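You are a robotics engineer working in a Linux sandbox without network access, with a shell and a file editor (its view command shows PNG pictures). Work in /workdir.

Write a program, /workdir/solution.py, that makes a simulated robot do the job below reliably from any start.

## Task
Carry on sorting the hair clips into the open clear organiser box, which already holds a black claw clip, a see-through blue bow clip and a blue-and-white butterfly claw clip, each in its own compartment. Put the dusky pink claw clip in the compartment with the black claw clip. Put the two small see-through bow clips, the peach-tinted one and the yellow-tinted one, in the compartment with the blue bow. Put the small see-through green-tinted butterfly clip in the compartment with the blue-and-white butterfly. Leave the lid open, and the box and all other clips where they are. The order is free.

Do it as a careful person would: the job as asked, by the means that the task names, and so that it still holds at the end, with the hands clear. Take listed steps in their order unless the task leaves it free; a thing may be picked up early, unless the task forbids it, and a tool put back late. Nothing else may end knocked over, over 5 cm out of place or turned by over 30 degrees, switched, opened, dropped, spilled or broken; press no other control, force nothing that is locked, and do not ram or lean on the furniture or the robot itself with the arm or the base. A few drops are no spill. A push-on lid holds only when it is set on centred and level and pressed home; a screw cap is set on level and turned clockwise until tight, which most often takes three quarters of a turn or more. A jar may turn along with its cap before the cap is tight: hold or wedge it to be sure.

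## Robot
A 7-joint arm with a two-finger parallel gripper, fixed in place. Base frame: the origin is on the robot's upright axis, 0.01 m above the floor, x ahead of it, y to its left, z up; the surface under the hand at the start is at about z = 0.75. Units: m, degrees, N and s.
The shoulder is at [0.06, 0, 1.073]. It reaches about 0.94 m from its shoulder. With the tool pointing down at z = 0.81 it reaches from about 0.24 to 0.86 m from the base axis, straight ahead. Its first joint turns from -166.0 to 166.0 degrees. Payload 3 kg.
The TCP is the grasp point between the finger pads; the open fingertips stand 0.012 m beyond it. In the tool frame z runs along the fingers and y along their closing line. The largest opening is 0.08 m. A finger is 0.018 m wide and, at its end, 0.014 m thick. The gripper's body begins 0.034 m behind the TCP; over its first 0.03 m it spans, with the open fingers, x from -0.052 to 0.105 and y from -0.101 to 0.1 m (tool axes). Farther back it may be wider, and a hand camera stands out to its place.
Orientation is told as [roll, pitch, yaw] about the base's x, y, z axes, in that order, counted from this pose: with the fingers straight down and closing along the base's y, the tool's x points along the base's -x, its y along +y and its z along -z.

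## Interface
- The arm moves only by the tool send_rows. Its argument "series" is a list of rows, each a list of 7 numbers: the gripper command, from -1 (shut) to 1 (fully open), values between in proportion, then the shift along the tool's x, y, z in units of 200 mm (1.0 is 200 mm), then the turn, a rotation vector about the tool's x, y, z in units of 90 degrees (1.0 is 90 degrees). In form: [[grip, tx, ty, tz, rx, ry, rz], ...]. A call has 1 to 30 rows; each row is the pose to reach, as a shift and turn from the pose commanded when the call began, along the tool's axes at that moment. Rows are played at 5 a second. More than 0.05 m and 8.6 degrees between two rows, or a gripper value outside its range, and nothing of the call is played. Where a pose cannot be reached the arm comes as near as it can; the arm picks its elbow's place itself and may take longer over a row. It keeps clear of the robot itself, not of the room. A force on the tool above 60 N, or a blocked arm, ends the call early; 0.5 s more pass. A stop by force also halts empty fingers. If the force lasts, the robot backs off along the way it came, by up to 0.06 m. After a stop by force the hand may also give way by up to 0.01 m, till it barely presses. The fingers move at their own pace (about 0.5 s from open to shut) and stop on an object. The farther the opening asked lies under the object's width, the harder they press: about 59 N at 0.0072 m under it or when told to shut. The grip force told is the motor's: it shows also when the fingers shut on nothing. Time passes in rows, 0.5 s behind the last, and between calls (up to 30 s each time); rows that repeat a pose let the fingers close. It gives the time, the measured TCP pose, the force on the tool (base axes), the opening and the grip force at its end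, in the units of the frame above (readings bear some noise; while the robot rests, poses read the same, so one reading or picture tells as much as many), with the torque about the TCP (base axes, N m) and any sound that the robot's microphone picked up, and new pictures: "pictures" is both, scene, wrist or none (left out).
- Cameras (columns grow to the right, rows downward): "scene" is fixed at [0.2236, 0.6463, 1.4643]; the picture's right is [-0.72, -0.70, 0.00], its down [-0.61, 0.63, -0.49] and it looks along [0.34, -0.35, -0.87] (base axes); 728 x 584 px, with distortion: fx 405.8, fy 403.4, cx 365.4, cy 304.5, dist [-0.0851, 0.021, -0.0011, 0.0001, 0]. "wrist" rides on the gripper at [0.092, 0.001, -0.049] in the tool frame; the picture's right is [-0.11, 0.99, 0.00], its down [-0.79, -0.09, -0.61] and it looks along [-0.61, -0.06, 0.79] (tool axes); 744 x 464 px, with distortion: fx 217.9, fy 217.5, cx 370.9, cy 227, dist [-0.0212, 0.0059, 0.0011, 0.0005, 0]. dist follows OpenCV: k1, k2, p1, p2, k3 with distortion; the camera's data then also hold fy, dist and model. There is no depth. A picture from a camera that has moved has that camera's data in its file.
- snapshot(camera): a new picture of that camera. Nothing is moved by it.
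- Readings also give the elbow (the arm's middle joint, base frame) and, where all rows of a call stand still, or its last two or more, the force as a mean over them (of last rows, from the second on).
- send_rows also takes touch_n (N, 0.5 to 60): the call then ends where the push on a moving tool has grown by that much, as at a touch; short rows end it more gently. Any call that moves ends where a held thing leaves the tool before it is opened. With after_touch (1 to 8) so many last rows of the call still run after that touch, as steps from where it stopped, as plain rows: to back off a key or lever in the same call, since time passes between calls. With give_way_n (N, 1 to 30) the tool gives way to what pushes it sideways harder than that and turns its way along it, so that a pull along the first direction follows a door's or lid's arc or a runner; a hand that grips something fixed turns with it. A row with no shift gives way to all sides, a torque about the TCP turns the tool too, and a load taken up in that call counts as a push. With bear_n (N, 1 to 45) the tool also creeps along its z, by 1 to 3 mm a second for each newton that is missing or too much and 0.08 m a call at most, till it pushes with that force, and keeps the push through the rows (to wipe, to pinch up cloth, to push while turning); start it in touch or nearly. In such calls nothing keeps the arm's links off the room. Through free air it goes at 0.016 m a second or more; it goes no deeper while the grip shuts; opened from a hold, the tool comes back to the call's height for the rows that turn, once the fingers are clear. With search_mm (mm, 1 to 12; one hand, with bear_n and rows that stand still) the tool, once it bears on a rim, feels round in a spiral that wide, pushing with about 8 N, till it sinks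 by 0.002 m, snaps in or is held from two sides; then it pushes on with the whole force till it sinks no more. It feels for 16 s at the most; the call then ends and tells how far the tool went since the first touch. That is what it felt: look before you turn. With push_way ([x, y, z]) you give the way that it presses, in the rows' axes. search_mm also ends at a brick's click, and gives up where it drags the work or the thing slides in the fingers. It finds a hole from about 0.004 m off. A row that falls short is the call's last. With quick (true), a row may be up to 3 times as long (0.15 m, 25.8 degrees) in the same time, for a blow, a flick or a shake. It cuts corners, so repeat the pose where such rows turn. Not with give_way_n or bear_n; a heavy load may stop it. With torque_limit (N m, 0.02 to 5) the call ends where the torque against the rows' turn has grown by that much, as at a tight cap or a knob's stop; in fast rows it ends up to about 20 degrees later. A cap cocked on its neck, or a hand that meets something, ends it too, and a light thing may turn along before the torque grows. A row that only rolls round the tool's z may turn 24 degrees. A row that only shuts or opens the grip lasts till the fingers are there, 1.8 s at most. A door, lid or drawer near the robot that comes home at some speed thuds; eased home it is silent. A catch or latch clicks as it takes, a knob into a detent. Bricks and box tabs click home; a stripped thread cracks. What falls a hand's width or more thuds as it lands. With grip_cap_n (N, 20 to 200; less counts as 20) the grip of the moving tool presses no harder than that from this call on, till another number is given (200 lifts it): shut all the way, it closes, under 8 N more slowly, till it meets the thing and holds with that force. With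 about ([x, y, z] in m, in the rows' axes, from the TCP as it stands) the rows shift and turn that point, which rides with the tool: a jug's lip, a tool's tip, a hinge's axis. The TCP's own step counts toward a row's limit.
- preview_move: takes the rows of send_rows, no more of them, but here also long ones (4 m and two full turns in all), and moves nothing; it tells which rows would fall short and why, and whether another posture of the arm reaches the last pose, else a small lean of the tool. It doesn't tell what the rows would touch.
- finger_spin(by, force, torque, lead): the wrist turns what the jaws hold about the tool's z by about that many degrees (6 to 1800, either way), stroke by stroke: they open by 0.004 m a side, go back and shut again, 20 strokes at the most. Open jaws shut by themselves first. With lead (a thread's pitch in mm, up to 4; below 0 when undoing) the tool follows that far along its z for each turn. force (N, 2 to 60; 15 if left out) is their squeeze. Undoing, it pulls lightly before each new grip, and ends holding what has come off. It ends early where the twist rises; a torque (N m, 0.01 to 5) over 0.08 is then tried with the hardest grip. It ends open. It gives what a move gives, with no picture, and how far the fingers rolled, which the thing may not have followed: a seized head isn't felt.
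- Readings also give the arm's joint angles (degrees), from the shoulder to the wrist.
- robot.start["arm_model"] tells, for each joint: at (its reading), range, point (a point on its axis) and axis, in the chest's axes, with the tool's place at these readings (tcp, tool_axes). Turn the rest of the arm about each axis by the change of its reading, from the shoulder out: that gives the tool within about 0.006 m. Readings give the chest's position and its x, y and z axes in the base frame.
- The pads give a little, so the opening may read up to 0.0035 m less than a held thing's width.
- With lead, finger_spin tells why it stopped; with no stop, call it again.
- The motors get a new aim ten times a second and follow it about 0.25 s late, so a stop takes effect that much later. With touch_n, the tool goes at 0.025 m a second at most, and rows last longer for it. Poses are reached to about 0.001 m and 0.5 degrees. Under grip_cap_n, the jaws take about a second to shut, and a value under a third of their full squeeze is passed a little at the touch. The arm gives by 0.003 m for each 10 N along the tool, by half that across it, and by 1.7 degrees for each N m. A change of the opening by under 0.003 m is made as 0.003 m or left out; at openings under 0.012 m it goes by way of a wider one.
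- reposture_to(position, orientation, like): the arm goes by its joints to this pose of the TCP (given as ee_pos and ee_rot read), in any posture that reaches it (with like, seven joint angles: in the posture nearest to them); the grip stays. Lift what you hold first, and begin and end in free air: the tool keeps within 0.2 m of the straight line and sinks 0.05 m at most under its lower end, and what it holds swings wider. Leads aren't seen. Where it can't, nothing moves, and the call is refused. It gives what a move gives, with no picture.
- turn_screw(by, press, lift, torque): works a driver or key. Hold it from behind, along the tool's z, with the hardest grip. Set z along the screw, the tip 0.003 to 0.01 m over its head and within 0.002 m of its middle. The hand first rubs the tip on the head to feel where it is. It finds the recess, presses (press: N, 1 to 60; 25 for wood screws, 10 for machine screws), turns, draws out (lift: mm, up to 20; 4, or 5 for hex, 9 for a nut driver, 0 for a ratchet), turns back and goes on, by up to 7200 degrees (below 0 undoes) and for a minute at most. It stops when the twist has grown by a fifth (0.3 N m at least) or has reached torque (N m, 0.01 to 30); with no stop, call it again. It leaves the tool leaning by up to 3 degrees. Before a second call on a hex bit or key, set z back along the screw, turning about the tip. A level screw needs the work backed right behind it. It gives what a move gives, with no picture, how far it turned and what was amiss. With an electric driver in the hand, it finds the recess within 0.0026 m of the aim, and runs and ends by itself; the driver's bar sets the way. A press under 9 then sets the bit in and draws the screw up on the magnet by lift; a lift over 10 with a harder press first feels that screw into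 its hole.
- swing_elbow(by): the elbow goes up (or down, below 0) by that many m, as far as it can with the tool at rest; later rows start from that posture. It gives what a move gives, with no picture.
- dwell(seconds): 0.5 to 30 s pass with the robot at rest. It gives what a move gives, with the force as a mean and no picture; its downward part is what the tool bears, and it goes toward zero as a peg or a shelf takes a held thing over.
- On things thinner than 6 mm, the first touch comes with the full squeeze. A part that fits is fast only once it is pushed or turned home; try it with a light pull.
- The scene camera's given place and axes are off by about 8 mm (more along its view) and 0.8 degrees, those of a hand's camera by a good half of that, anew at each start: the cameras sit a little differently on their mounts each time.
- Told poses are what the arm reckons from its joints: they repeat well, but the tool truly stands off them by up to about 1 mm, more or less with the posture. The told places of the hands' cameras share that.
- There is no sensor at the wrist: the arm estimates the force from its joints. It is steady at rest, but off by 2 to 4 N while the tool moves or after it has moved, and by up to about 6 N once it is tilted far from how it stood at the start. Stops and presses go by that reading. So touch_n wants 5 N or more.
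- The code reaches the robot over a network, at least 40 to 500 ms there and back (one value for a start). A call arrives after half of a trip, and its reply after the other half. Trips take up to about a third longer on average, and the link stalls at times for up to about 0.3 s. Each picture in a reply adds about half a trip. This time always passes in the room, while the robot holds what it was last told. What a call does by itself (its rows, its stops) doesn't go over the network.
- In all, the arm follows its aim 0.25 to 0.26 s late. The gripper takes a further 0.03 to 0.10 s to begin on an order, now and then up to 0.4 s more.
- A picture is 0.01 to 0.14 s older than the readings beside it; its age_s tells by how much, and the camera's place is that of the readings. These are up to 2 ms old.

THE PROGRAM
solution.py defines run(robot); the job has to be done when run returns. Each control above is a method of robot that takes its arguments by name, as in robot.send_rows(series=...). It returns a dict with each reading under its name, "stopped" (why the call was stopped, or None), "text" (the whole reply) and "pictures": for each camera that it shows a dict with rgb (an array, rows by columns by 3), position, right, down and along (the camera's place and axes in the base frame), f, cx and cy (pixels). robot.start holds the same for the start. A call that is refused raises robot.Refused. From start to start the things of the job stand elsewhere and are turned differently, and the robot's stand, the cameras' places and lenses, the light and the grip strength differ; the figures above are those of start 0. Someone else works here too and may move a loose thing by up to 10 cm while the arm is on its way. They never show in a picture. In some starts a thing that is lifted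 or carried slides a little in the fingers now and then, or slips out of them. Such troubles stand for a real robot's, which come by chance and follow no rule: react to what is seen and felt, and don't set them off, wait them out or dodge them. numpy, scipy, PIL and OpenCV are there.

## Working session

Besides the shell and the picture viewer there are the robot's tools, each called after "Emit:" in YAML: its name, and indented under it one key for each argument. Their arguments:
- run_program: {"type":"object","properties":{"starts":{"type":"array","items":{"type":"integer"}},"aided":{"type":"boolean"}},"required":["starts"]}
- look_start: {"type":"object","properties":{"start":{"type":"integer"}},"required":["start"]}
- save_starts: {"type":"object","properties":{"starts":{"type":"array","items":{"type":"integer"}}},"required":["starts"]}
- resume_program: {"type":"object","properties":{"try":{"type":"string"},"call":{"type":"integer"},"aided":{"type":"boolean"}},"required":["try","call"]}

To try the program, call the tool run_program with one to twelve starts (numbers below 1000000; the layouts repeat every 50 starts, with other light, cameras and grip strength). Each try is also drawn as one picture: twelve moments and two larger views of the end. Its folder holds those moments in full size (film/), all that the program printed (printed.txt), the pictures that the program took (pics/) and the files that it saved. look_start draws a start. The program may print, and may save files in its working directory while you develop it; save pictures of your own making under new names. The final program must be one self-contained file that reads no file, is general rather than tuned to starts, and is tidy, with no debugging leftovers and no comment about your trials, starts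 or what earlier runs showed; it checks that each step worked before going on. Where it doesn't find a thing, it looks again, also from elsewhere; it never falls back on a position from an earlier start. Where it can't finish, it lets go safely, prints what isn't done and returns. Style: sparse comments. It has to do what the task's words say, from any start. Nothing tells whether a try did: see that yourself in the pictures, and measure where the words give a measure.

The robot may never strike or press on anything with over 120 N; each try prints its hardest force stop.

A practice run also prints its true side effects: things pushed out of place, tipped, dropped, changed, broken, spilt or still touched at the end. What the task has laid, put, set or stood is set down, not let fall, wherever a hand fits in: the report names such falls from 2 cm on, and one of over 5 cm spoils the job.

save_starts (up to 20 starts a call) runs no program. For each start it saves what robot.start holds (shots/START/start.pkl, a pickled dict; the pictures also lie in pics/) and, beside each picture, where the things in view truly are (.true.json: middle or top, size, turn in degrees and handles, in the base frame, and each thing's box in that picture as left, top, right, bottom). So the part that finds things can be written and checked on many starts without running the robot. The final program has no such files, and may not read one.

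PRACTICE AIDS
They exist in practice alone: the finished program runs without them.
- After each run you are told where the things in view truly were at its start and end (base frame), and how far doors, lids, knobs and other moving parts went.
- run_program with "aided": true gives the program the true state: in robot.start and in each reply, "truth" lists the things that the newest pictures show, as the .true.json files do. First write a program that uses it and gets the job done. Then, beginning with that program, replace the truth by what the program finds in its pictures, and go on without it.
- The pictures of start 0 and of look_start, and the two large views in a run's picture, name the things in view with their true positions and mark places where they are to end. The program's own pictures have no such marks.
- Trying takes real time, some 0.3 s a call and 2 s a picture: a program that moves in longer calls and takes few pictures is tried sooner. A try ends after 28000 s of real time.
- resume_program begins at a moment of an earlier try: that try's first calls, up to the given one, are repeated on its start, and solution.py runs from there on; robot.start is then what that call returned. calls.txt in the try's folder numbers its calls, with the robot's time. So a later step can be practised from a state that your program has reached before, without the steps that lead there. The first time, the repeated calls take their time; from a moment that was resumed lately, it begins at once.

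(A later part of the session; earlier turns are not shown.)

```bash
cd /workdir && wc -l src/* && cat src/a_*.py src/b_*.py src/c_*.py
```

```text
   70 src/a_head.py
  116 src/b_view.py
  139 src/c_arm.py
  147 src/d_box.py
  232 src/e_clips.py
  107 src/f_plan.py
  353 src/g_job.py
 1164 total
"""Sort four hair clips into the compartments of the organiser box that hold their like."""
import collections
import contextlib
import itertools

import cv2
import numpy as np
from scipy import ndimage
from scipy.optimize import least_squares
from scipy.spatial.transform import Rotation

UP = np.array([0.0, 0.0, 1.0])
TOOL_DOWN = np.diag([-1.0, 1.0, -1.0])
SHOULDER = np.array([0.06, 0.0, 1.073])
TIP = 0.012
DESK_HEIGHTS = np.arange(0.742, 0.78, 0.004)
HOVER = 0.085
CARRY = 0.038
CLAW_GRIP = 0.021
FRONT = -0.11
# Where to look for clips from: distance from the shoulder's axis, swing from the box, spin of the hand.
SURVEYS = [[(0.5, -22, 90), (0.52, 3, 90), (0.55, 28, 90), (0.76, 30, 90), (0.76, 12, 90)],
           [(0.78, 18, -90), (0.76, 36, -90), (0.56, 36, -90), (0.58, 16, -90), (0.42, 20, -90), (0.48, -8, -90)],
           [(0.48, -30, 0), (0.42, 0, 0), (0.44, 30, 0), (0.62, 36, 0), (0.62, 12, 0), (0.78, 14, 0), (0.78, 32, 0)]]


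def turn(axis, degrees):
    return Rotation.from_euler(axis, degrees, degrees=True).as_matrix()


def wrap(angle, period=360.0):
    return (angle + period / 2) % period - period / 2


def heading(degrees):
    return np.array([np.cos(np.radians(degrees)), np.sin(np.radians(degrees)), 0.0])


def bearing(p):
    return np.degrees(np.arctan2(p[1] - SHOULDER[1], p[0] - SHOULDER[0]))


def radius(p):
    return np.hypot(p[0] - SHOULDER[0], p[1] - SHOULDER[1])


def polar(r, degrees, z):
    return at_height(SHOULDER + r * heading(degrees), z)


def at_height(p, z):
    return np.array([p[0], p[1], z], float)


def apart(p, q):
    return float(np.hypot(p[0] - q[0], p[1] - q[1]))


def corners(*spans):
    return np.array(list(itertools.product(*spans)), float)


def blur(image, sigma):
    return cv2.GaussianBlur(image, (0, 0), sigma)


def slopes(image):
    down, right = np.gradient(image)
    return right + 1j * down


# ---------------------------------------------------------------- pictures

PAD_CORNER = np.array([0.0085, 0.0092, 0.0099])
PAD_EDGES = np.array([[[0.0085, 0.0015, 0.0099], [0.0085, 0.0082, 0.0099]],
                      [[0.0085, 0.0092, 0.0089], [0.0088, 0.0094, -0.004]],
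                      [[-0.0088, 0.0075, -0.005], [-0.0088, 0.002, -0.005]]])


def finger_parts(width):
    """Corner points of convex pieces of both fingers, in the tool frame."""
    parts = []
    for side in (-1, 1):
        pad = corners((-0.009, 0.009), (0.0, 0.015), (-0.007, TIP))
        shank = np.vstack([corners((-0.009, 0.009), (0.006, 0.015), [-0.004]),
                           corners((-0.0105, 0.0105), (0.011, 0.0265), (-0.021, -0.036))])
        parts += [(part + [0, width / 2, 0]) * [1, side, 1] for part in (pad, shank)]
    return parts


def camera_pose(picture):
    axes = np.array([picture["right"], picture["down"], picture["along"]], float).T
    return np.array(picture["position"], float), Rotation.from_matrix(axes).as_matrix()


class View:
    """A wrist picture. `mount` is the shared correction of the camera's told place and axes."""

    def __init__(self, picture, tcp, axes, width, mount):
        self.rgb = np.asarray(picture["rgb"])
        self.told_place, self.told_axes = camera_pose(picture)
        self.focal = np.array([picture["f"], picture.get("fy", picture["f"])], float)
        self.middle = np.array([picture["cx"], picture["cy"]], float)
        self.dist = np.array(picture.get("dist", np.zeros(5)), float)
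        self.tcp, self.tool_axes, self.width, self.mount = tcp, axes, width, mount
        self.clear = self.clear_of_hand()

    def pose(self):
        return (self.told_place + self.told_axes @ self.mount[:3],
                self.told_axes @ Rotation.from_rotvec(self.mount[3:]).as_matrix())

    def project(self, points):
        place, axes = self.pose()
        local = (np.asarray(points) - place) @ axes
        depth = np.maximum(local[..., 2], 1e-4)
        x, y = local[..., 0] / depth, local[..., 1] / depth
        r2 = np.minimum(x * x + y * y, 6.0)
        k1, k2, p1, p2, k3 = self.dist
        gain = 1 + r2 * (k1 + r2 * (k2 + r2 * k3))
        near = r2 < 6.0
        u = x * gain + near * (2 * p1 * x * y + p2 * (r2 + 2 * x * x))
        v = y * gain + near * (2 * p2 * x * y + p1 * (r2 + 2 * y * y))
        return np.stack([u, v], -1) * self.focal + self.middle

    def clear_of_hand(self):
        mask = np.ones(self.rgb.shape[:2], np.uint8)
        body = corners((-0.02, 0.02), (-0.102, 0.102), (-0.034, -0.06))
        for part in finger_parts(self.width) + [body]:
            pixels = self.project(self.tcp + part @ self.tool_axes.T)
            cv2.fillConvexPoly(mask, cv2.convexHull(np.clip(pixels, -9999, 9999).astype(np.int32)), 0)
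        margin = int(self.focal[0] * (0.025 if self.mount.any() else 0.09))
        return cv2.erode(mask, np.ones((2 * margin + 1,) * 2, np.uint8))

    def sample(self, points, image=None):
        """Values of the picture at a 2-D array of points, and where they are really seen."""
        pixels = np.clip(self.project(points), -9, 9999).astype(np.float32)
        image = self.rgb.astype(np.float32) if image is None else image
        values = cv2.remap(image, pixels, None, cv2.INTER_LINEAR, borderMode=cv2.BORDER_REPLICATE)
        return values, cv2.remap(self.clear, pixels, None, cv2.INTER_NEAREST) > 0


class Sheet:
    """A level square grid of points; its columns run along `yaw`."""

    def __init__(self, centre, half, step, yaw=0.0):
        self.centre, self.step = np.array(centre, float), step
        self.half = int(round(half / step))
        self.axes = np.array([heading(yaw), heading(yaw + 90)])
        self.size = 2 * self.half + 1

    def point(self, cell):
        return self.centre + (np.asarray(cell, float) - self.half) * self.step @ self.axes

    def cell(self, point):
        return (np.asarray(point) - self.centre) @ self.axes.T / self.step + self.half

    def points(self):
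        return self.point(np.stack(np.meshgrid(np.arange(self.size), np.arange(self.size)), -1))


def pad_corners(views):
    """The outer tip corner of each dark finger pad: its place in the first view, and its pixel."""
    view = views[0]
    same = [v.rgb.mean(-1) for v in views if abs(v.width - view.width) < 0.0003]
    grey = blur(np.log(np.percentile(same, 60, axis=0) + 8).astype(np.float32), 0.7)
    rises = np.gradient(grey)[::-1]
    along = np.linspace(0, 1, 10)[:, None, None]
    edges = (PAD_EDGES[:, 0] + along * (PAD_EDGES[:, 1] - PAD_EDGES[:, 0]))
    places, pixels = [], []
    for side in (-1, 1):
        outline, corner = (view.tcp + ((part + [0, view.width / 2, 0]) * [1, side, 1]) @ view.tool_axes.T
                           for part in (edges, PAD_CORNER))
        line = view.project(outline)
        outward = np.gradient(line, axis=0)[..., ::-1] * [side, -side]
        outward /= np.linalg.norm(outward, axis=-1, keepdims=True)
        shift = np.zeros(2)
        for span, step in ((0.12 * view.focal[0], 1.0), (1.0, 0.1)):
            shifts = shift + corners(*[np.arange(-span, span, step)] * 2)
            spots = np.moveaxis(line + shifts[:, None, None], -1, 0)[::-1]
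            rise = sum(ndimage.map_coordinates(rises[k], spots, order=1 if step == 1 else 3) * outward[..., k]
                       for k in (0, 1))
            shift = shifts[np.tanh(rise / 0.25).sum((1, 2)).argmax()]
        places.append(corner)
        pixels.append(view.project(corner) + shift)
    return np.array(places), np.array(pixels)


# ---------------------------------------------------------------- the arm

class Setback(Exception):
    """A step did not work; it may be tried again."""


class DeadEnd(Setback):
    """A step that would fail in the same way again."""


class GiveUp(Exception):
    pass


def tool_axes(p, spin, lean=0.0, side=0.0):
    """Spin 0 has the camera on the base's side; a lean points the fingers away from the base."""
    return turn("z", bearing(p)) @ turn("YXZ", (-lean, side, spin)) @ TOOL_DOWN


def tool_angles(p, axes):
    pitch, side, spin = Rotation.from_matrix(turn("z", -bearing(p)) @ axes @ TOOL_DOWN).as_euler("YXZ", degrees=True)
    return np.array([45 + wrap(spin - 45), -pitch, side])


def headroom(angles):
    """How much lower the open fingers may hang when the hand leans like this."""
    return 0.07 * np.sin(np.radians(np.hypot(angles[1], angles[2])))


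def stretch(p, lean, side=0.0):
    """Distance from the shoulder to the wrist."""
    out, up, lean = radius(p), p[2] - SHOULDER[2], np.radians(lean)
    along = (out * np.sin(lean) - up * np.cos(lean)) * np.cos(np.radians(side))
    return np.hypot(along - 0.207, np.sqrt(out ** 2 + up ** 2 - along ** 2) - 0.088)


def least_lean(p):
    leans = np.arange(0.0, 46.0)
    return leans[np.maximum(stretch(p, leans), 0.714).argmin()]


def upright(p, spin):
    return np.array([spin, least_lean(p), 0.0])


def within_reach(p, lean, limit=0.714):
    places = [polar(r, bearing(p), p[2]) for r in np.arange(radius(p), 0.0, -0.001)]
    return next((place for place in places if stretch(place, lean) <= limit), places[-1])


class Arm:
    def __init__(self, robot):
        self.robot = robot
        self.calls_left, self.bumps_left = 900, 4
        self.opening = 0.08
        self.mount = np.zeros(6)
        self.read(robot.start)
        place, axes = camera_pose(robot.start["pictures"]["wrist"])
        self.camera_place, self.camera_axes = (place - self.tcp) @ self.axes, self.axes.T @ axes

    def read(self, reply):
        self.width = reply["width"]
        self.stopped = reply.get("stopped")
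        self.set_pose(np.array(reply["ee_pos"], float), turn("xyz", reply["ee_rot"]) @ TOOL_DOWN)

    def set_pose(self, tcp, axes):
        self.tcp, self.axes, self.angles = tcp, axes, tool_angles(tcp, axes)

    def holding(self):
        return self.opening == 0 and self.width > 0.004

    def send(self, poses, **options):
        self.calls_left -= 1
        if self.calls_left == 0:
            raise GiveUp("too many tries")
        rows = [np.r_[self.opening / 0.04 - 1, (p - self.tcp) @ self.axes / 0.2,
                      Rotation.from_matrix(self.axes.T @ axes).as_rotvec(degrees=True) / 90].tolist()
                for p, axes in poses]
        width = self.width
        self.read(self.robot.send_rows(series=rows, **options))
        if self.stopped and self.opening == 0 and abs(self.width - width) > 0.0005:
            self.width = self.robot.dwell(seconds=1.0)["width"]

    def path(self, goal, angles, step):
        """Poses on a line, or on an arc where the line passes close to the base. Long rolls come first."""
        ends = np.array([(radius(p), bearing(p), p[2]) for p in (self.tcp, goal)])
        out, swing, up = np.ptp(ends, axis=0)
        spin, lean, side = angles - self.angles
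        length, tilt = np.linalg.norm([out, ends[:, 0].max() * np.radians(swing), up]), np.hypot(lean, side)
        count = int(max(length / step, (swing + tilt) / 3.0)) + 1
        rolls = int(max(0.0, abs(spin) + swing + tilt - 7.2 * count) / 22)
        roll = 22 * np.sign(spin)
        poses = [(self.tcp, self.axes @ turn("z", -roll * (k + 1))) for k in range(rolls)]
        count = max(count, int((abs(spin - roll * rolls) + swing + tilt) / 7.2) + 1)
        line, arc = np.linspace(self.tcp, goal, count + 1), [polar(*state) for state in np.linspace(*ends, count + 1)]
        turns = np.linspace(self.angles + [roll * rolls, 0, 0], angles, count + 1)
        axes = [tool_axes(p, *turned) for p, turned in zip(arc, turns)]
        return poses + list(zip(line if min(map(radius, line)) > 0.33 else arc, axes))[1:]

    def move(self, goal, angles, step=0.04, **options):
        for _ in range(5):
            poses = self.path(goal, angles, step)
            self.send(poses[:30], **options)
            if self.stopped or len(poses) <= 30:
                break
        if self.stopped and not options:
            if "held thing" in self.stopped:
                raise Setback("the clip has slipped out")
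            self.bumps_left -= 1
            raise (DeadEnd if self.bumps_left > 0 else GiveUp)("the hand met something")

    def feel(self, goal, angles):
        """Goes slowly toward the goal, as far as the first touch. An early one may be noise, so it is checked."""
        self.move(goal, angles, step=0.002, touch_n=5.5)
        if np.linalg.norm(goal - self.tcp) > 0.01:
            self.move(goal, angles, step=0.002, touch_n=5.5)

    def rise(self, z, step=0.02):
        if z > self.tcp[2]:
            self.move(at_height(self.tcp, z), self.angles, step)

    def jaws(self, opening):
        self.opening = float(np.clip(opening, 0.0, 0.08))
        self.send([(self.tcp, self.axes)] * (3 if opening else 6), grip_cap_n=20)

    def look(self):
        picture = self.robot.snapshot(camera="wrist")["pictures"]["wrist"]
        place, axes = camera_pose(picture)
        axes = axes @ self.camera_axes.T
        self.set_pose(place - axes @ self.camera_place, axes)
        return View(picture, self.tcp, self.axes, self.width, self.mount)

    def look_from(self, place, spin):
        place = within_reach(place, 25)
        place = place + UP * headroom(upright(place, spin))
        self.move(place, upright(place, spin))
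        return self.look()
```

```bash
cd /workdir && cat src/d_*.py src/e_*.py
```

```text
# ---------------------------------------------------------------- the box

PITCH = 0.0375
DIVIDER_TOP = 0.0528
FLOOR = 0.0018
RIM = 0.055
HALF_LENGTH, HALF_WIDTH = 0.112, 0.0472
DIVIDERS = PITCH * np.arange(-2, 3)
MIDDLES = PITCH * np.arange(-2.5, 3)


def log_grey(view):
    return np.log(view.rgb.mean(-1).astype(np.float32) + 8)


def line_votes(flat, seen, step, offsets, length):
    """How well faint bright lines run down the picture at these offsets from each cell."""
    smooth = cv2.GaussianBlur(flat, (0, 0), sigmaX=0.0013 / step, sigmaY=0.004 / step)
    ridge = -cv2.Sobel(smooth, -1, 2, 0, ksize=1) * (0.001 / step) ** 2
    votes = seen * np.tanh(ridge / 0.003) / (1 + cv2.blur(ridge ** 2, (7, 7)) / 0.02 ** 2)
    votes = cv2.blur(votes, (1, int(length / step) | 1), borderType=cv2.BORDER_CONSTANT)
    return sum(cv2.warpAffine(votes, np.float32([[1, 0, -offset / step], [0, 1, 0]]), votes.shape[::-1])
               for offset in offsets) / len(offsets)


def search_box(views, centre, half, heights, yaws, step=0.002):
    """The place, yaw and desk height at which the box's bright edges fit the pictures best."""
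    best = (-1.0, None, None)
    for desk in heights:
        layers = [[view.sample(Sheet(at_height(centre, desk + level), half, step).points(), log_grey(view))
                   for view in views] for level in (DIVIDER_TOP, FLOOR)]
        for yaw in yaws:
            sheet = Sheet(at_height(centre, desk), half, step, yaw)
            rotation = cv2.getRotationMatrix2D((sheet.half, sheet.half), yaw, 1.0)
            across = along = 0.0
            for layer, flare in zip(layers, (0.0027, 0.0)):
                ends, sides = np.outer([HALF_LENGTH + flare, HALF_WIDTH + flare], [-1, 1])
                for maps in layer:
                    flat, seen = (cv2.warpAffine(np.float32(m), rotation, m.shape) for m in maps)
                    across += line_votes(flat, seen, step, [*DIVIDERS, *ends], 0.09)
                    along += line_votes(flat.T, seen.T, step, sides, 0.215).T
            _, top, _, cell = cv2.minMaxLoc(np.minimum(across + along, 3 * across) / (4 * len(views)))
            if top > best[0]:
                best = (top, sheet.point(cell), yaw)
    return best[1:]


def box_edges():
    """Pieces of the box's bright edges, in its own frame."""
    edges = [[(u, v, DIVIDER_TOP), (u, v + 0.026, DIVIDER_TOP)] for u in DIVIDERS for v in (-0.039, -0.013, 0.013)]
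    edges += [[(u, -0.036, FLOOR), (u, -0.004, FLOOR)] for u in (-HALF_LENGTH, *DIVIDERS, HALF_LENGTH)]
    edges += [[(u, v, FLOOR), (u + 0.04, v, FLOOR)] for u in np.arange(-0.1, 0.09, 0.04)
              for v in (-HALF_WIDTH, HALF_WIDTH)]
    edges = np.array(edges)
    return edges[:, :1] + np.linspace(0, 1, 25)[:, None] * (edges[:, 1:] - edges[:, :1])


def trace_edges(view, edges, span):
    """Which edges show near their expected place, their middle pixels, and their normals in mm per pixel."""
    pixels = view.project(edges)
    place, axes = view.pose()
    normal = (pixels[:, -1] - pixels[:, 0])[:, ::-1] * [1, -1]
    normal /= np.linalg.norm(normal, axis=1, keepdims=True)
    scale = 0.001 * view.focal[0] / np.maximum((edges[:, 12] - place) @ axes[:, 2:], 0.02)
    offsets = np.arange(-60, 61) * 0.1
    spots = pixels[:, :, None] + (normal * scale)[:, None, None] * offsets[:, None]
    profiles = ndimage.map_coordinates(log_grey(view), [spots[..., 1], spots[..., 0]], order=1, mode="nearest")
    ridge = np.median(-36 * ndimage.gaussian_filter1d(profiles, 6, axis=2, order=2), axis=1)
    ridge[:, np.abs(offsets) > span] = -1
    found = offsets[ridge.argmax(1)]
    shown = view.sample(edges)[1].all(1) & (ridge.max(1) > 0.01) & (np.abs(found) < span - 0.2)
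    return shown, (pixels[:, 12] + normal * scale * found[:, None])[shown], (normal / scale)[shown]


def fit_mount(view, pads, more_errors=lambda rest: [], rest=()):
    """Corrects the camera's mount so that the pads, and whatever else is given, appear where they are."""
    spread = np.array([0.004] * 3 + [0.007] * 3)

    def errors(x):
        view.mount[:] = x[:6]
        return np.r_[0.7 * (view.project(pads[0]) - pads[1]).ravel(), 0.15 * x[:6] / spread, more_errors(x[6:])]

    loss = "cauchy" if len(rest) else "linear"
    x = least_squares(errors, np.r_[view.mount, rest], loss=loss, f_scale=0.4, x_scale="jac").x
    view.mount[:] = x[:6]
    return x[6:]


class Box:
    """The organiser: u runs along its row of compartments, v toward its lid, h up from the desk."""

    def __init__(self, centre, yaw, wall_yaw=None):
        self.centre, self.yaw, self.wall_yaw = np.array(centre, float), yaw, wall_yaw
        self.axes = turn("z", yaw)

    def point(self, local):
        return self.centre + np.asarray(local, float) @ self.axes.T

    def local(self, point):
        return (np.asarray(point) - self.centre) @ self.axes

    def gap(self, points):
        """Level distance from the box and its open lid."""
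        beyond = np.maximum(np.abs(self.local(points)[..., :2] - [0, 0.062]) - [0.119, 0.118], 0)
        return np.linalg.norm(beyond, axis=-1)

    def find_wall(self, views):
        """The box need not stand square to the wall behind its lid, whose long edges tell its direction."""
        def strength(yaw):
            points = Sheet(self.point([0, 0.4, 0]), 0.3, 0.004, yaw).points()[35:115]
            rows = [(np.tanh((blur(flat, 1) - blur(flat, 3)) / 0.02) * seen).mean(1)
                    for flat, seen in (view.sample(points, log_grey(view)) for view in views)]
            return np.square(rows).sum()

        self.wall_yaw = max(self.yaw + np.arange(-35, 36), key=strength)

    def wall_gap(self, points):
        along, toward, _ = ((points - self.centre) @ turn("z", self.wall_yaw)).T
        return 0.19 - 0.1 * np.abs(along) - toward

    def settled(self, views, height_known=True):
        """Like `fitted`, but the box may also be one compartment further along."""
        boxes = [Box(self.point([shift, 0, 0]), self.yaw) for shift in (0, -PITCH, PITCH)]
        return max((box.fitted(views, None, height_known) for box in boxes), key=lambda fit: fit[1])

    def fitted(self, views, pads=None, height_known=True):
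        """The box moved onto its edges in the pictures, and the share of edges that agree with it."""
        edges, x = box_edges(), np.r_[self.centre, self.yaw]
        for span in (4.0, 3.0, 2.0, 2.0):
            traces = [trace_edges(view, Box(x[:3], x[3]).point(edges), span) for view in views]

            def errors(x):
                middles = Box(x[:3], x[3]).point(edges[:, 12])
                return np.concatenate([((view.project(middles[shown]) - pixels) * normal).sum(1)
                                       for view, (shown, pixels, normal) in zip(views, traces)])

            if pads:
                x = fit_mount(views[0], pads, errors, x)
            else:
                unit = np.array([0.001, 0.001, 0.0 if height_known else 0.001, 0.5])
                x = x + unit * least_squares(lambda step: np.r_[errors(x + unit * step), 0.01 * step],
                                             np.zeros(4), loss="cauchy", f_scale=0.2 * span).x
        box = Box(x[:3], x[3])
        in_sight = sum(view.sample(box.point(edges))[1].all(1).sum() for view in views)
        return box, (np.abs(errors(x)) < 0.5).sum() / max(in_sight, 15 * len(views))


# ---------------------------------------------------------------- the clips

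WING_HEIGHT = 0.008
# One wing's bright edge line in mm, from the knot outward; the other wing is its mirror image.
WINGS = {
    "peach bow": [(3, 1.7), (11, 1.7), (12.7, -1), (12.3, -4), (10.5, -7), (8, -7.3), (9, -10.7), (7.3, -12),
                  (4.3, -8.7), (2, -1), (2, 3.5), (6.5, 10.5), (10.3, 11.6), (13.5, 7), (13.7, 3.3), (11, 1.7)],
    "yellow bow": [(3, 1.7), (12, 1.7), (14, -1), (14, -4.3), (12, -6.7), (9.3, -6.7), (10, -11), (8, -11.7),
                   (4.7, -8.5), (2, -1), (2, 4.7), (7.3, 10.7), (11.7, 11.7), (15, 7.3), (15.2, 3.7), (12, 1.7)],
    "green butterfly": [(3, -0.6), (12, -0.6), (13.3, -3.5), (12.3, -8), (11, -9.7), (7.5, -9.3), (2, -3.3),
                        (1.7, 1.7), (7.3, 9.3), (11.3, 10.2), (14, 5), (14.7, 1.5), (12, -0.6)],
}
BAR = corners((-0.0125, 0.0125), (-0.003, 0.003), (-0.008, -0.0025))
# The bar's tint against the desk (redness, blueness): bare, and through a wing.
TINTS = {"peach bow": [(0.165, -0.145), (0.076, -0.03)],
         "yellow bow": [(0.088, -0.8), (0.024, -0.05)],
         "green butterfly": [(-0.072, -0.2), (-0.026, -0.06)]}
PASS_MARKS = {"peach bow": 0.47, "yellow bow": 0.39, "green butterfly": 0.4}
# How a clip can rest: its roll about the bar, and the height of its knot.
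FACES = {"upright": (0, WING_HEIGHT), "tilted": (-43, 0.0085), "flipped": (176, 0.002)}
BOWS = ("peach bow", "yellow bow")
BUTTERFLY = "green butterfly"
CLAW = "pink claw"
PINK = 0.15
FINE = 0.0006
HALF_PATTERN = 36

Clip = collections.namedtuple("Clip", "name middle yaw outline flat")


class Patch:
    """A picture laid flat on a sheet, and how it differs from the bare desk around."""

    def __init__(self, view, sheet):
        flat, self.seen = view.sample(sheet.points())
        mm = 0.001 / sheet.step
        self.desk = np.log(cv2.medianBlur(flat.astype(np.uint8), min(int(100 * mm) | 1, 255)) + np.float32(8))
        logs = np.log(flat + 8)
        fine = blur(logs, 1.2 * mm)
        self.lines = blur(logs.mean(-1), 0.4 * mm) - blur(logs.mean(-1), 1.5 * mm)
        self.busy = np.sqrt(blur(((fine - blur(logs, 3 * mm)) ** 2).mean(-1), 2 * mm))
        red, green, blue = np.moveaxis(fine - self.desk, -1, 0)
        self.light, self.red, self.blue = (red + green + blue) / 3, red - green, blue - (red + green) / 2


def spots(view, desk):
    """Small things that lie by themselves, as (likeness, is pink and solid, place)."""
    place, axes = view.pose()
    height = place[2] - desk
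    sheet = Sheet(at_height(place + 0.6 * height * axes[:, 2], desk + WING_HEIGHT), 1.5 * height, 0.0015)
    patch = Patch(view, sheet)
    lumps = blur(np.minimum(patch.busy, 0.04), 6)
    peaks = (lumps == ndimage.maximum_filter(lumps, 11)) & (lumps > 0.006)
    pink = blur(np.float32(patch.red > PINK), 7)
    peaks = (peaks & (pink < 0.3)) | ((pink == ndimage.maximum_filter(pink, 11)) & (pink > 0.6))
    peaks &= np.ptp(patch.desk - np.median(patch.desk[patch.seen], axis=0), axis=-1) < 0.2
    slope = slopes(patch.light)
    offsets = corners(*[range(-24, 25)] * 2).astype(int)
    span = np.hypot(*offsets.T) * sheet.step
    found = []
    for cell in np.argwhere(peaks[24:-24, 24:-24]) + 24:
        solid = pink[tuple(cell)] > 0.6
        core = tuple((cell + offsets[span < 0.014]).T)
        ring = tuple((cell + offsets[np.abs(span - (0.034 if solid else 0.028)) < 0.002]).T)
        if not patch.seen[core].all() or patch.seen[ring].mean() < 0.6:
            continue
        if solid:
            likeness = pink[tuple(cell)] - 3 * (patch.red[ring] > PINK).mean() - (patch.light[ring] < -0.5).mean()
        else:
            straight = abs((slope[core] ** 2).sum()) / (np.abs(slope[core]) ** 2).sum()
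            likeness = 1 - np.percentile(patch.busy[ring], 60) / min(np.percentile(patch.busy[core], 40), 0.02)
            likeness -= 3 * (patch.light[core] < -0.55).mean() + 3 * max(straight - 0.6, 0)
        found.append((likeness, solid, sheet.point(cell[::-1])))
    return found


def soften(tint):
    tint = tint * np.float32([2.5, 1])
    return tint / np.sqrt((tint ** 2).sum(-1, keepdims=True) + 0.09)


def wing_edges(name):
    return [np.pad(WINGS[name], ((0, 0), (0, 1))) * [0.001 * side, 0.001, 0] for side in (-1, 1)]


def clip_patterns(name, face, yaw, sight):
    """Edge lines, tint and see-through area of a clip, as a camera in that direction sees them on a sheet."""
    roll, height = FACES[face]
    axes = turn("xz", (roll, yaw))

    def cells(points):
        points = points @ axes.T + (height - WING_HEIGHT) * UP
        return np.int32(np.round(16 * (HALF_PATTERN + (points - points[:, 2:] * sight / sight[2])[:, :2] / FINE)))

    wings = [cells(edge) for edge in wing_edges(name)]
    layers = np.zeros((3, 2 * HALF_PATTERN + 1, 2 * HALF_PATTERN + 1), np.uint8)
    cv2.fillPoly(layers[0], wings, 255, cv2.LINE_AA, 4)
    cv2.polylines(layers[1], wings, False, 255, 2, cv2.LINE_AA, 4)
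    cv2.fillConvexPoly(layers[2], cv2.convexHull(cells(BAR)), 255, cv2.LINE_AA, 4)
    inside, edge, bar = np.float32(layers) / 255
    lines = np.maximum(0.4 * inside, edge)
    lines = (blur(lines, 0.8) - blur(lines, 2.5)) * (1 - cv2.dilate(bar, None) * (face == "flipped"))
    cover = inside * (face != "flipped")
    tint = blur(np.dstack([bar * (1 - cover), bar * cover]), 2.2) @ np.float32(TINTS[name])
    return lines, soften(tint), inside * (1 - cv2.dilate(bar, None, iterations=3))


def match_wings(views, guess, desk, names, within):
    """The see-through clip near the guess whose edge lines and tinted bar fit best, and by how much it passes."""
    sheet = Sheet(at_height(guess, desk + WING_HEIGHT), 0.052, FINE)
    middles = sheet.points()[HALF_PATTERN:-HALF_PATTERN, HALF_PATTERN:-HALF_PATTERN]
    near = np.uint8(np.linalg.norm(middles - sheet.centre, axis=-1) < within)
    sights = [view.pose()[0] - sheet.centre for view in views]
    patches = [Patch(view, sheet) for view in views]
    lines = np.dstack([np.tanh(p.lines / 0.04) * p.seen for p in patches])
    tint = np.dstack([soften(np.dstack([p.red * p.seen, p.blue * p.seen])) for p in patches])
    opaque = np.dstack([np.float32(np.abs(p.light + 0.07) > 0.3) for p in patches])
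    disc = np.float32(np.hypot(*np.indices((2 * HALF_PATTERN + 1,) * 2) - HALF_PATTERN) < 0.018 / FINE)
    line_power, tint_power = (cv2.matchTemplate((m ** 2).sum(-1), disc, cv2.TM_CCORR) + 20 for m in (lines, tint))

    def fit(name, face, yaw):
        patterns = [np.dstack(layers) for layers in zip(*(clip_patterns(name, face, yaw, s) for s in sights))]
        sums = [cv2.matchTemplate(m, p, cv2.TM_CCORR) for m, p in zip((lines, tint, opaque), patterns)]
        marks = (sums[0] / np.sqrt(line_power * (patterns[0] ** 2).sum())
                 + 0.8 * sums[1] / (tint_power + (patterns[1] ** 2).sum()) - 0.3 * sums[2] / (patterns[2].sum() + 1))
        _, mark, _, cell = cv2.minMaxLoc(marks, near)
        return mark, name, face, yaw, cell

    fits = []
    for name, face in itertools.product(WINGS, FACES):
        rough = max(fit(name, face, yaw) for yaw in range(0, 360, 12))[3]
        fits.append(max(fit(name, face, rough + more) for more in range(-6, 7, 3)))
    trace("match", guess, [(f[0], f[1][:3], f[2][:2]) for f in sorted(fits)[:-4:-1]])

    def margin(this):
        outdone = any(other[0] > this[0] + 0.02 and apart(other[4], this[4]) * FINE < 0.012 for other in fits)
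        return this[0] - PASS_MARKS[this[1]] - 0.1 * outdone - (this[1] not in names)

    _, name, face, yaw, cell = best = max(fits, key=margin)
    middle = sheet.point(np.add(cell, HALF_PATTERN))
    edges = [np.linspace(edge[:-1], edge[1:], 5).reshape(-1, 3) for edge in [*wing_edges(name), BAR]]
    outline = middle + np.vstack(edges) @ turn("xz", (FACES[face][0], yaw)).T
    return Clip(name, middle, yaw, outline, face != "tilted"), margin(best)


def nearest_piece(mask, least):
    """The piece of the mask, of at least that many cells, that lies nearest to its middle."""
    labels, count = ndimage.label(mask)
    pieces = [labels == k for k in 1 + np.flatnonzero(np.bincount(labels.ravel())[1:] >= least)]
    piece = min(pieces, key=lambda p: np.linalg.norm(np.argwhere(p).mean(0) - len(p) / 2), default=mask & False)
    return ndimage.binary_fill_holes(piece)


def carve(views, sheet, masks, heights):
    """For each cell of the sheet: at how many of these heights it falls inside every view's mask."""
    depth = 0
    for z in heights:
        inside = True
        for view, mask in zip(views, masks):
            place = view.pose()[0]
            zoom = cv2.getRotationMatrix2D(tuple(sheet.cell(place)), 0, (place[2] - z) / (place[2] - sheet.centre[2]))
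            inside = inside & (cv2.warpAffine(np.float32(mask), zoom, mask.shape) > 0.5)
        depth = depth + inside
    return depth


def measure_claw(views, guess, desk):
    """The dusky pink claw clip near the guess, or None. Its breadth is taken where it is narrowest."""
    sheet = Sheet(at_height(guess, desk + 0.014), 0.075, FINE)
    masks, shades = [], []
    for view in views:
        patch = Patch(view, sheet)
        pink = ndimage.binary_opening((patch.red > PINK) & patch.seen, iterations=2)
        glint = ndimage.binary_dilation(pink, iterations=8) & (patch.light > 0.45)
        masks.append(nearest_piece(pink | glint, 0.0005 / FINE ** 2))
        shades.append(patch.light[masks[-1]])
    depth = carve(views, sheet, masks, desk + np.arange(0.002, 0.036, 0.002))
    outline = sheet.point(np.argwhere(depth >= 3)[:, ::-1])
    if len(outline) < 0.0005 / FINE ** 2:
        return None
    yaws = np.arange(0, 180, 2)
    breadths = np.array([np.ptp(outline @ heading(yaw + 90)) for yaw in yaws])
    yaw = yaws[ndimage.gaussian_filter1d(breadths, 3, mode="wrap").argmin()]
    local = outline @ turn("z", yaw)
    length, breadth, _ = np.ptp(local, axis=0)
    trace("claw", yaw, length, breadth, depth.max(), np.median(np.concatenate(shades)))
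    if breadth < 0.025 or length > 0.05 or np.median(np.concatenate(shades)) > -0.1:
        return None
    return Clip(CLAW, turn("z", yaw) @ (local.min(0) + local.max(0)) / 2, yaw, outline, False)


def read_homes(views, box):
    """For each clip: its compartment's middle along the box, and the end (in v) that is still free."""
    def in_all_views(height, value):
        patches = [Patch(view, Sheet(box.point([0, 0, height]), 0.15, 0.0015, box.yaw)) for view in views]
        least = np.min([np.where(patch.seen, value(patch), 1.0) for patch in patches], axis=0)
        least = blur(np.float32(np.maximum(least, 0)), 3)[72:129]
        return np.array([least[:, k - 5:k + 6].max(1) for k in np.round(100 + MIDDLES / 0.0015).astype(int)])

    homes, free = {}, list(range(len(MIDDLES)))
    for names, height, value, least in (([CLAW], 0.014, lambda p: -p.light, 0.2),
                                        ([BUTTERFLY], 0.033, lambda p: p.blue - p.red, 0.05),
                                        (BOWS, 0.01, lambda p: p.blue - p.red, 0.018)):
        strength = in_all_views(height, value)
        k = max(free, key=lambda k: strength[k].max())
        trace("homes", names[0], np.round(strength.max(1), 3), strength[k].argmax() * 1.5 - 42)
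        if strength[k].max() < least:
            return None
        free.remove(k)
        homes.update({name: (MIDDLES[k], -1 if strength[k].argmax() > 24 else 1) for name in names})
    return homes


def difference(before, after):
    """The share of fine detail that is new in the later of two samples of a sheet. Small shifts don't count."""
    seen = (before[1] & after[1])[..., None]
    old, new = ((blur(logs, 1.2) - blur(logs, 6)) * seen for logs in np.log([before[0] + 8, after[0] + 8]))
    misfit = np.min([blur(((new - np.roll(old, shift, (0, 1))) ** 2).sum(-1), 5)
                     for shift in itertools.product(range(-3, 4), repeat=2)], axis=0)
    was, now = (blur((detail ** 2).sum(-1), 5) for detail in (old, new))
    return np.sqrt(np.minimum(misfit, 2 * now) / (was + now + 0.01))


def new_things(views_before, views_after, centre):
    """Places that have changed as seen from every side, the plainest first."""
    points = Sheet(centre, 0.2, 0.001).points()
    changes = [difference(old.sample(points), new.sample(points)) for old, new in zip(views_before, views_after)]
    change = blur(np.min(changes, axis=0), 4)
    peaks = (change == ndimage.maximum_filter(change, 25)) & (change > 0.25)
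    trace("new things", np.sort(change[peaks])[::-1][:6])
    return points[peaks][np.argsort(-change[peaks])]
```

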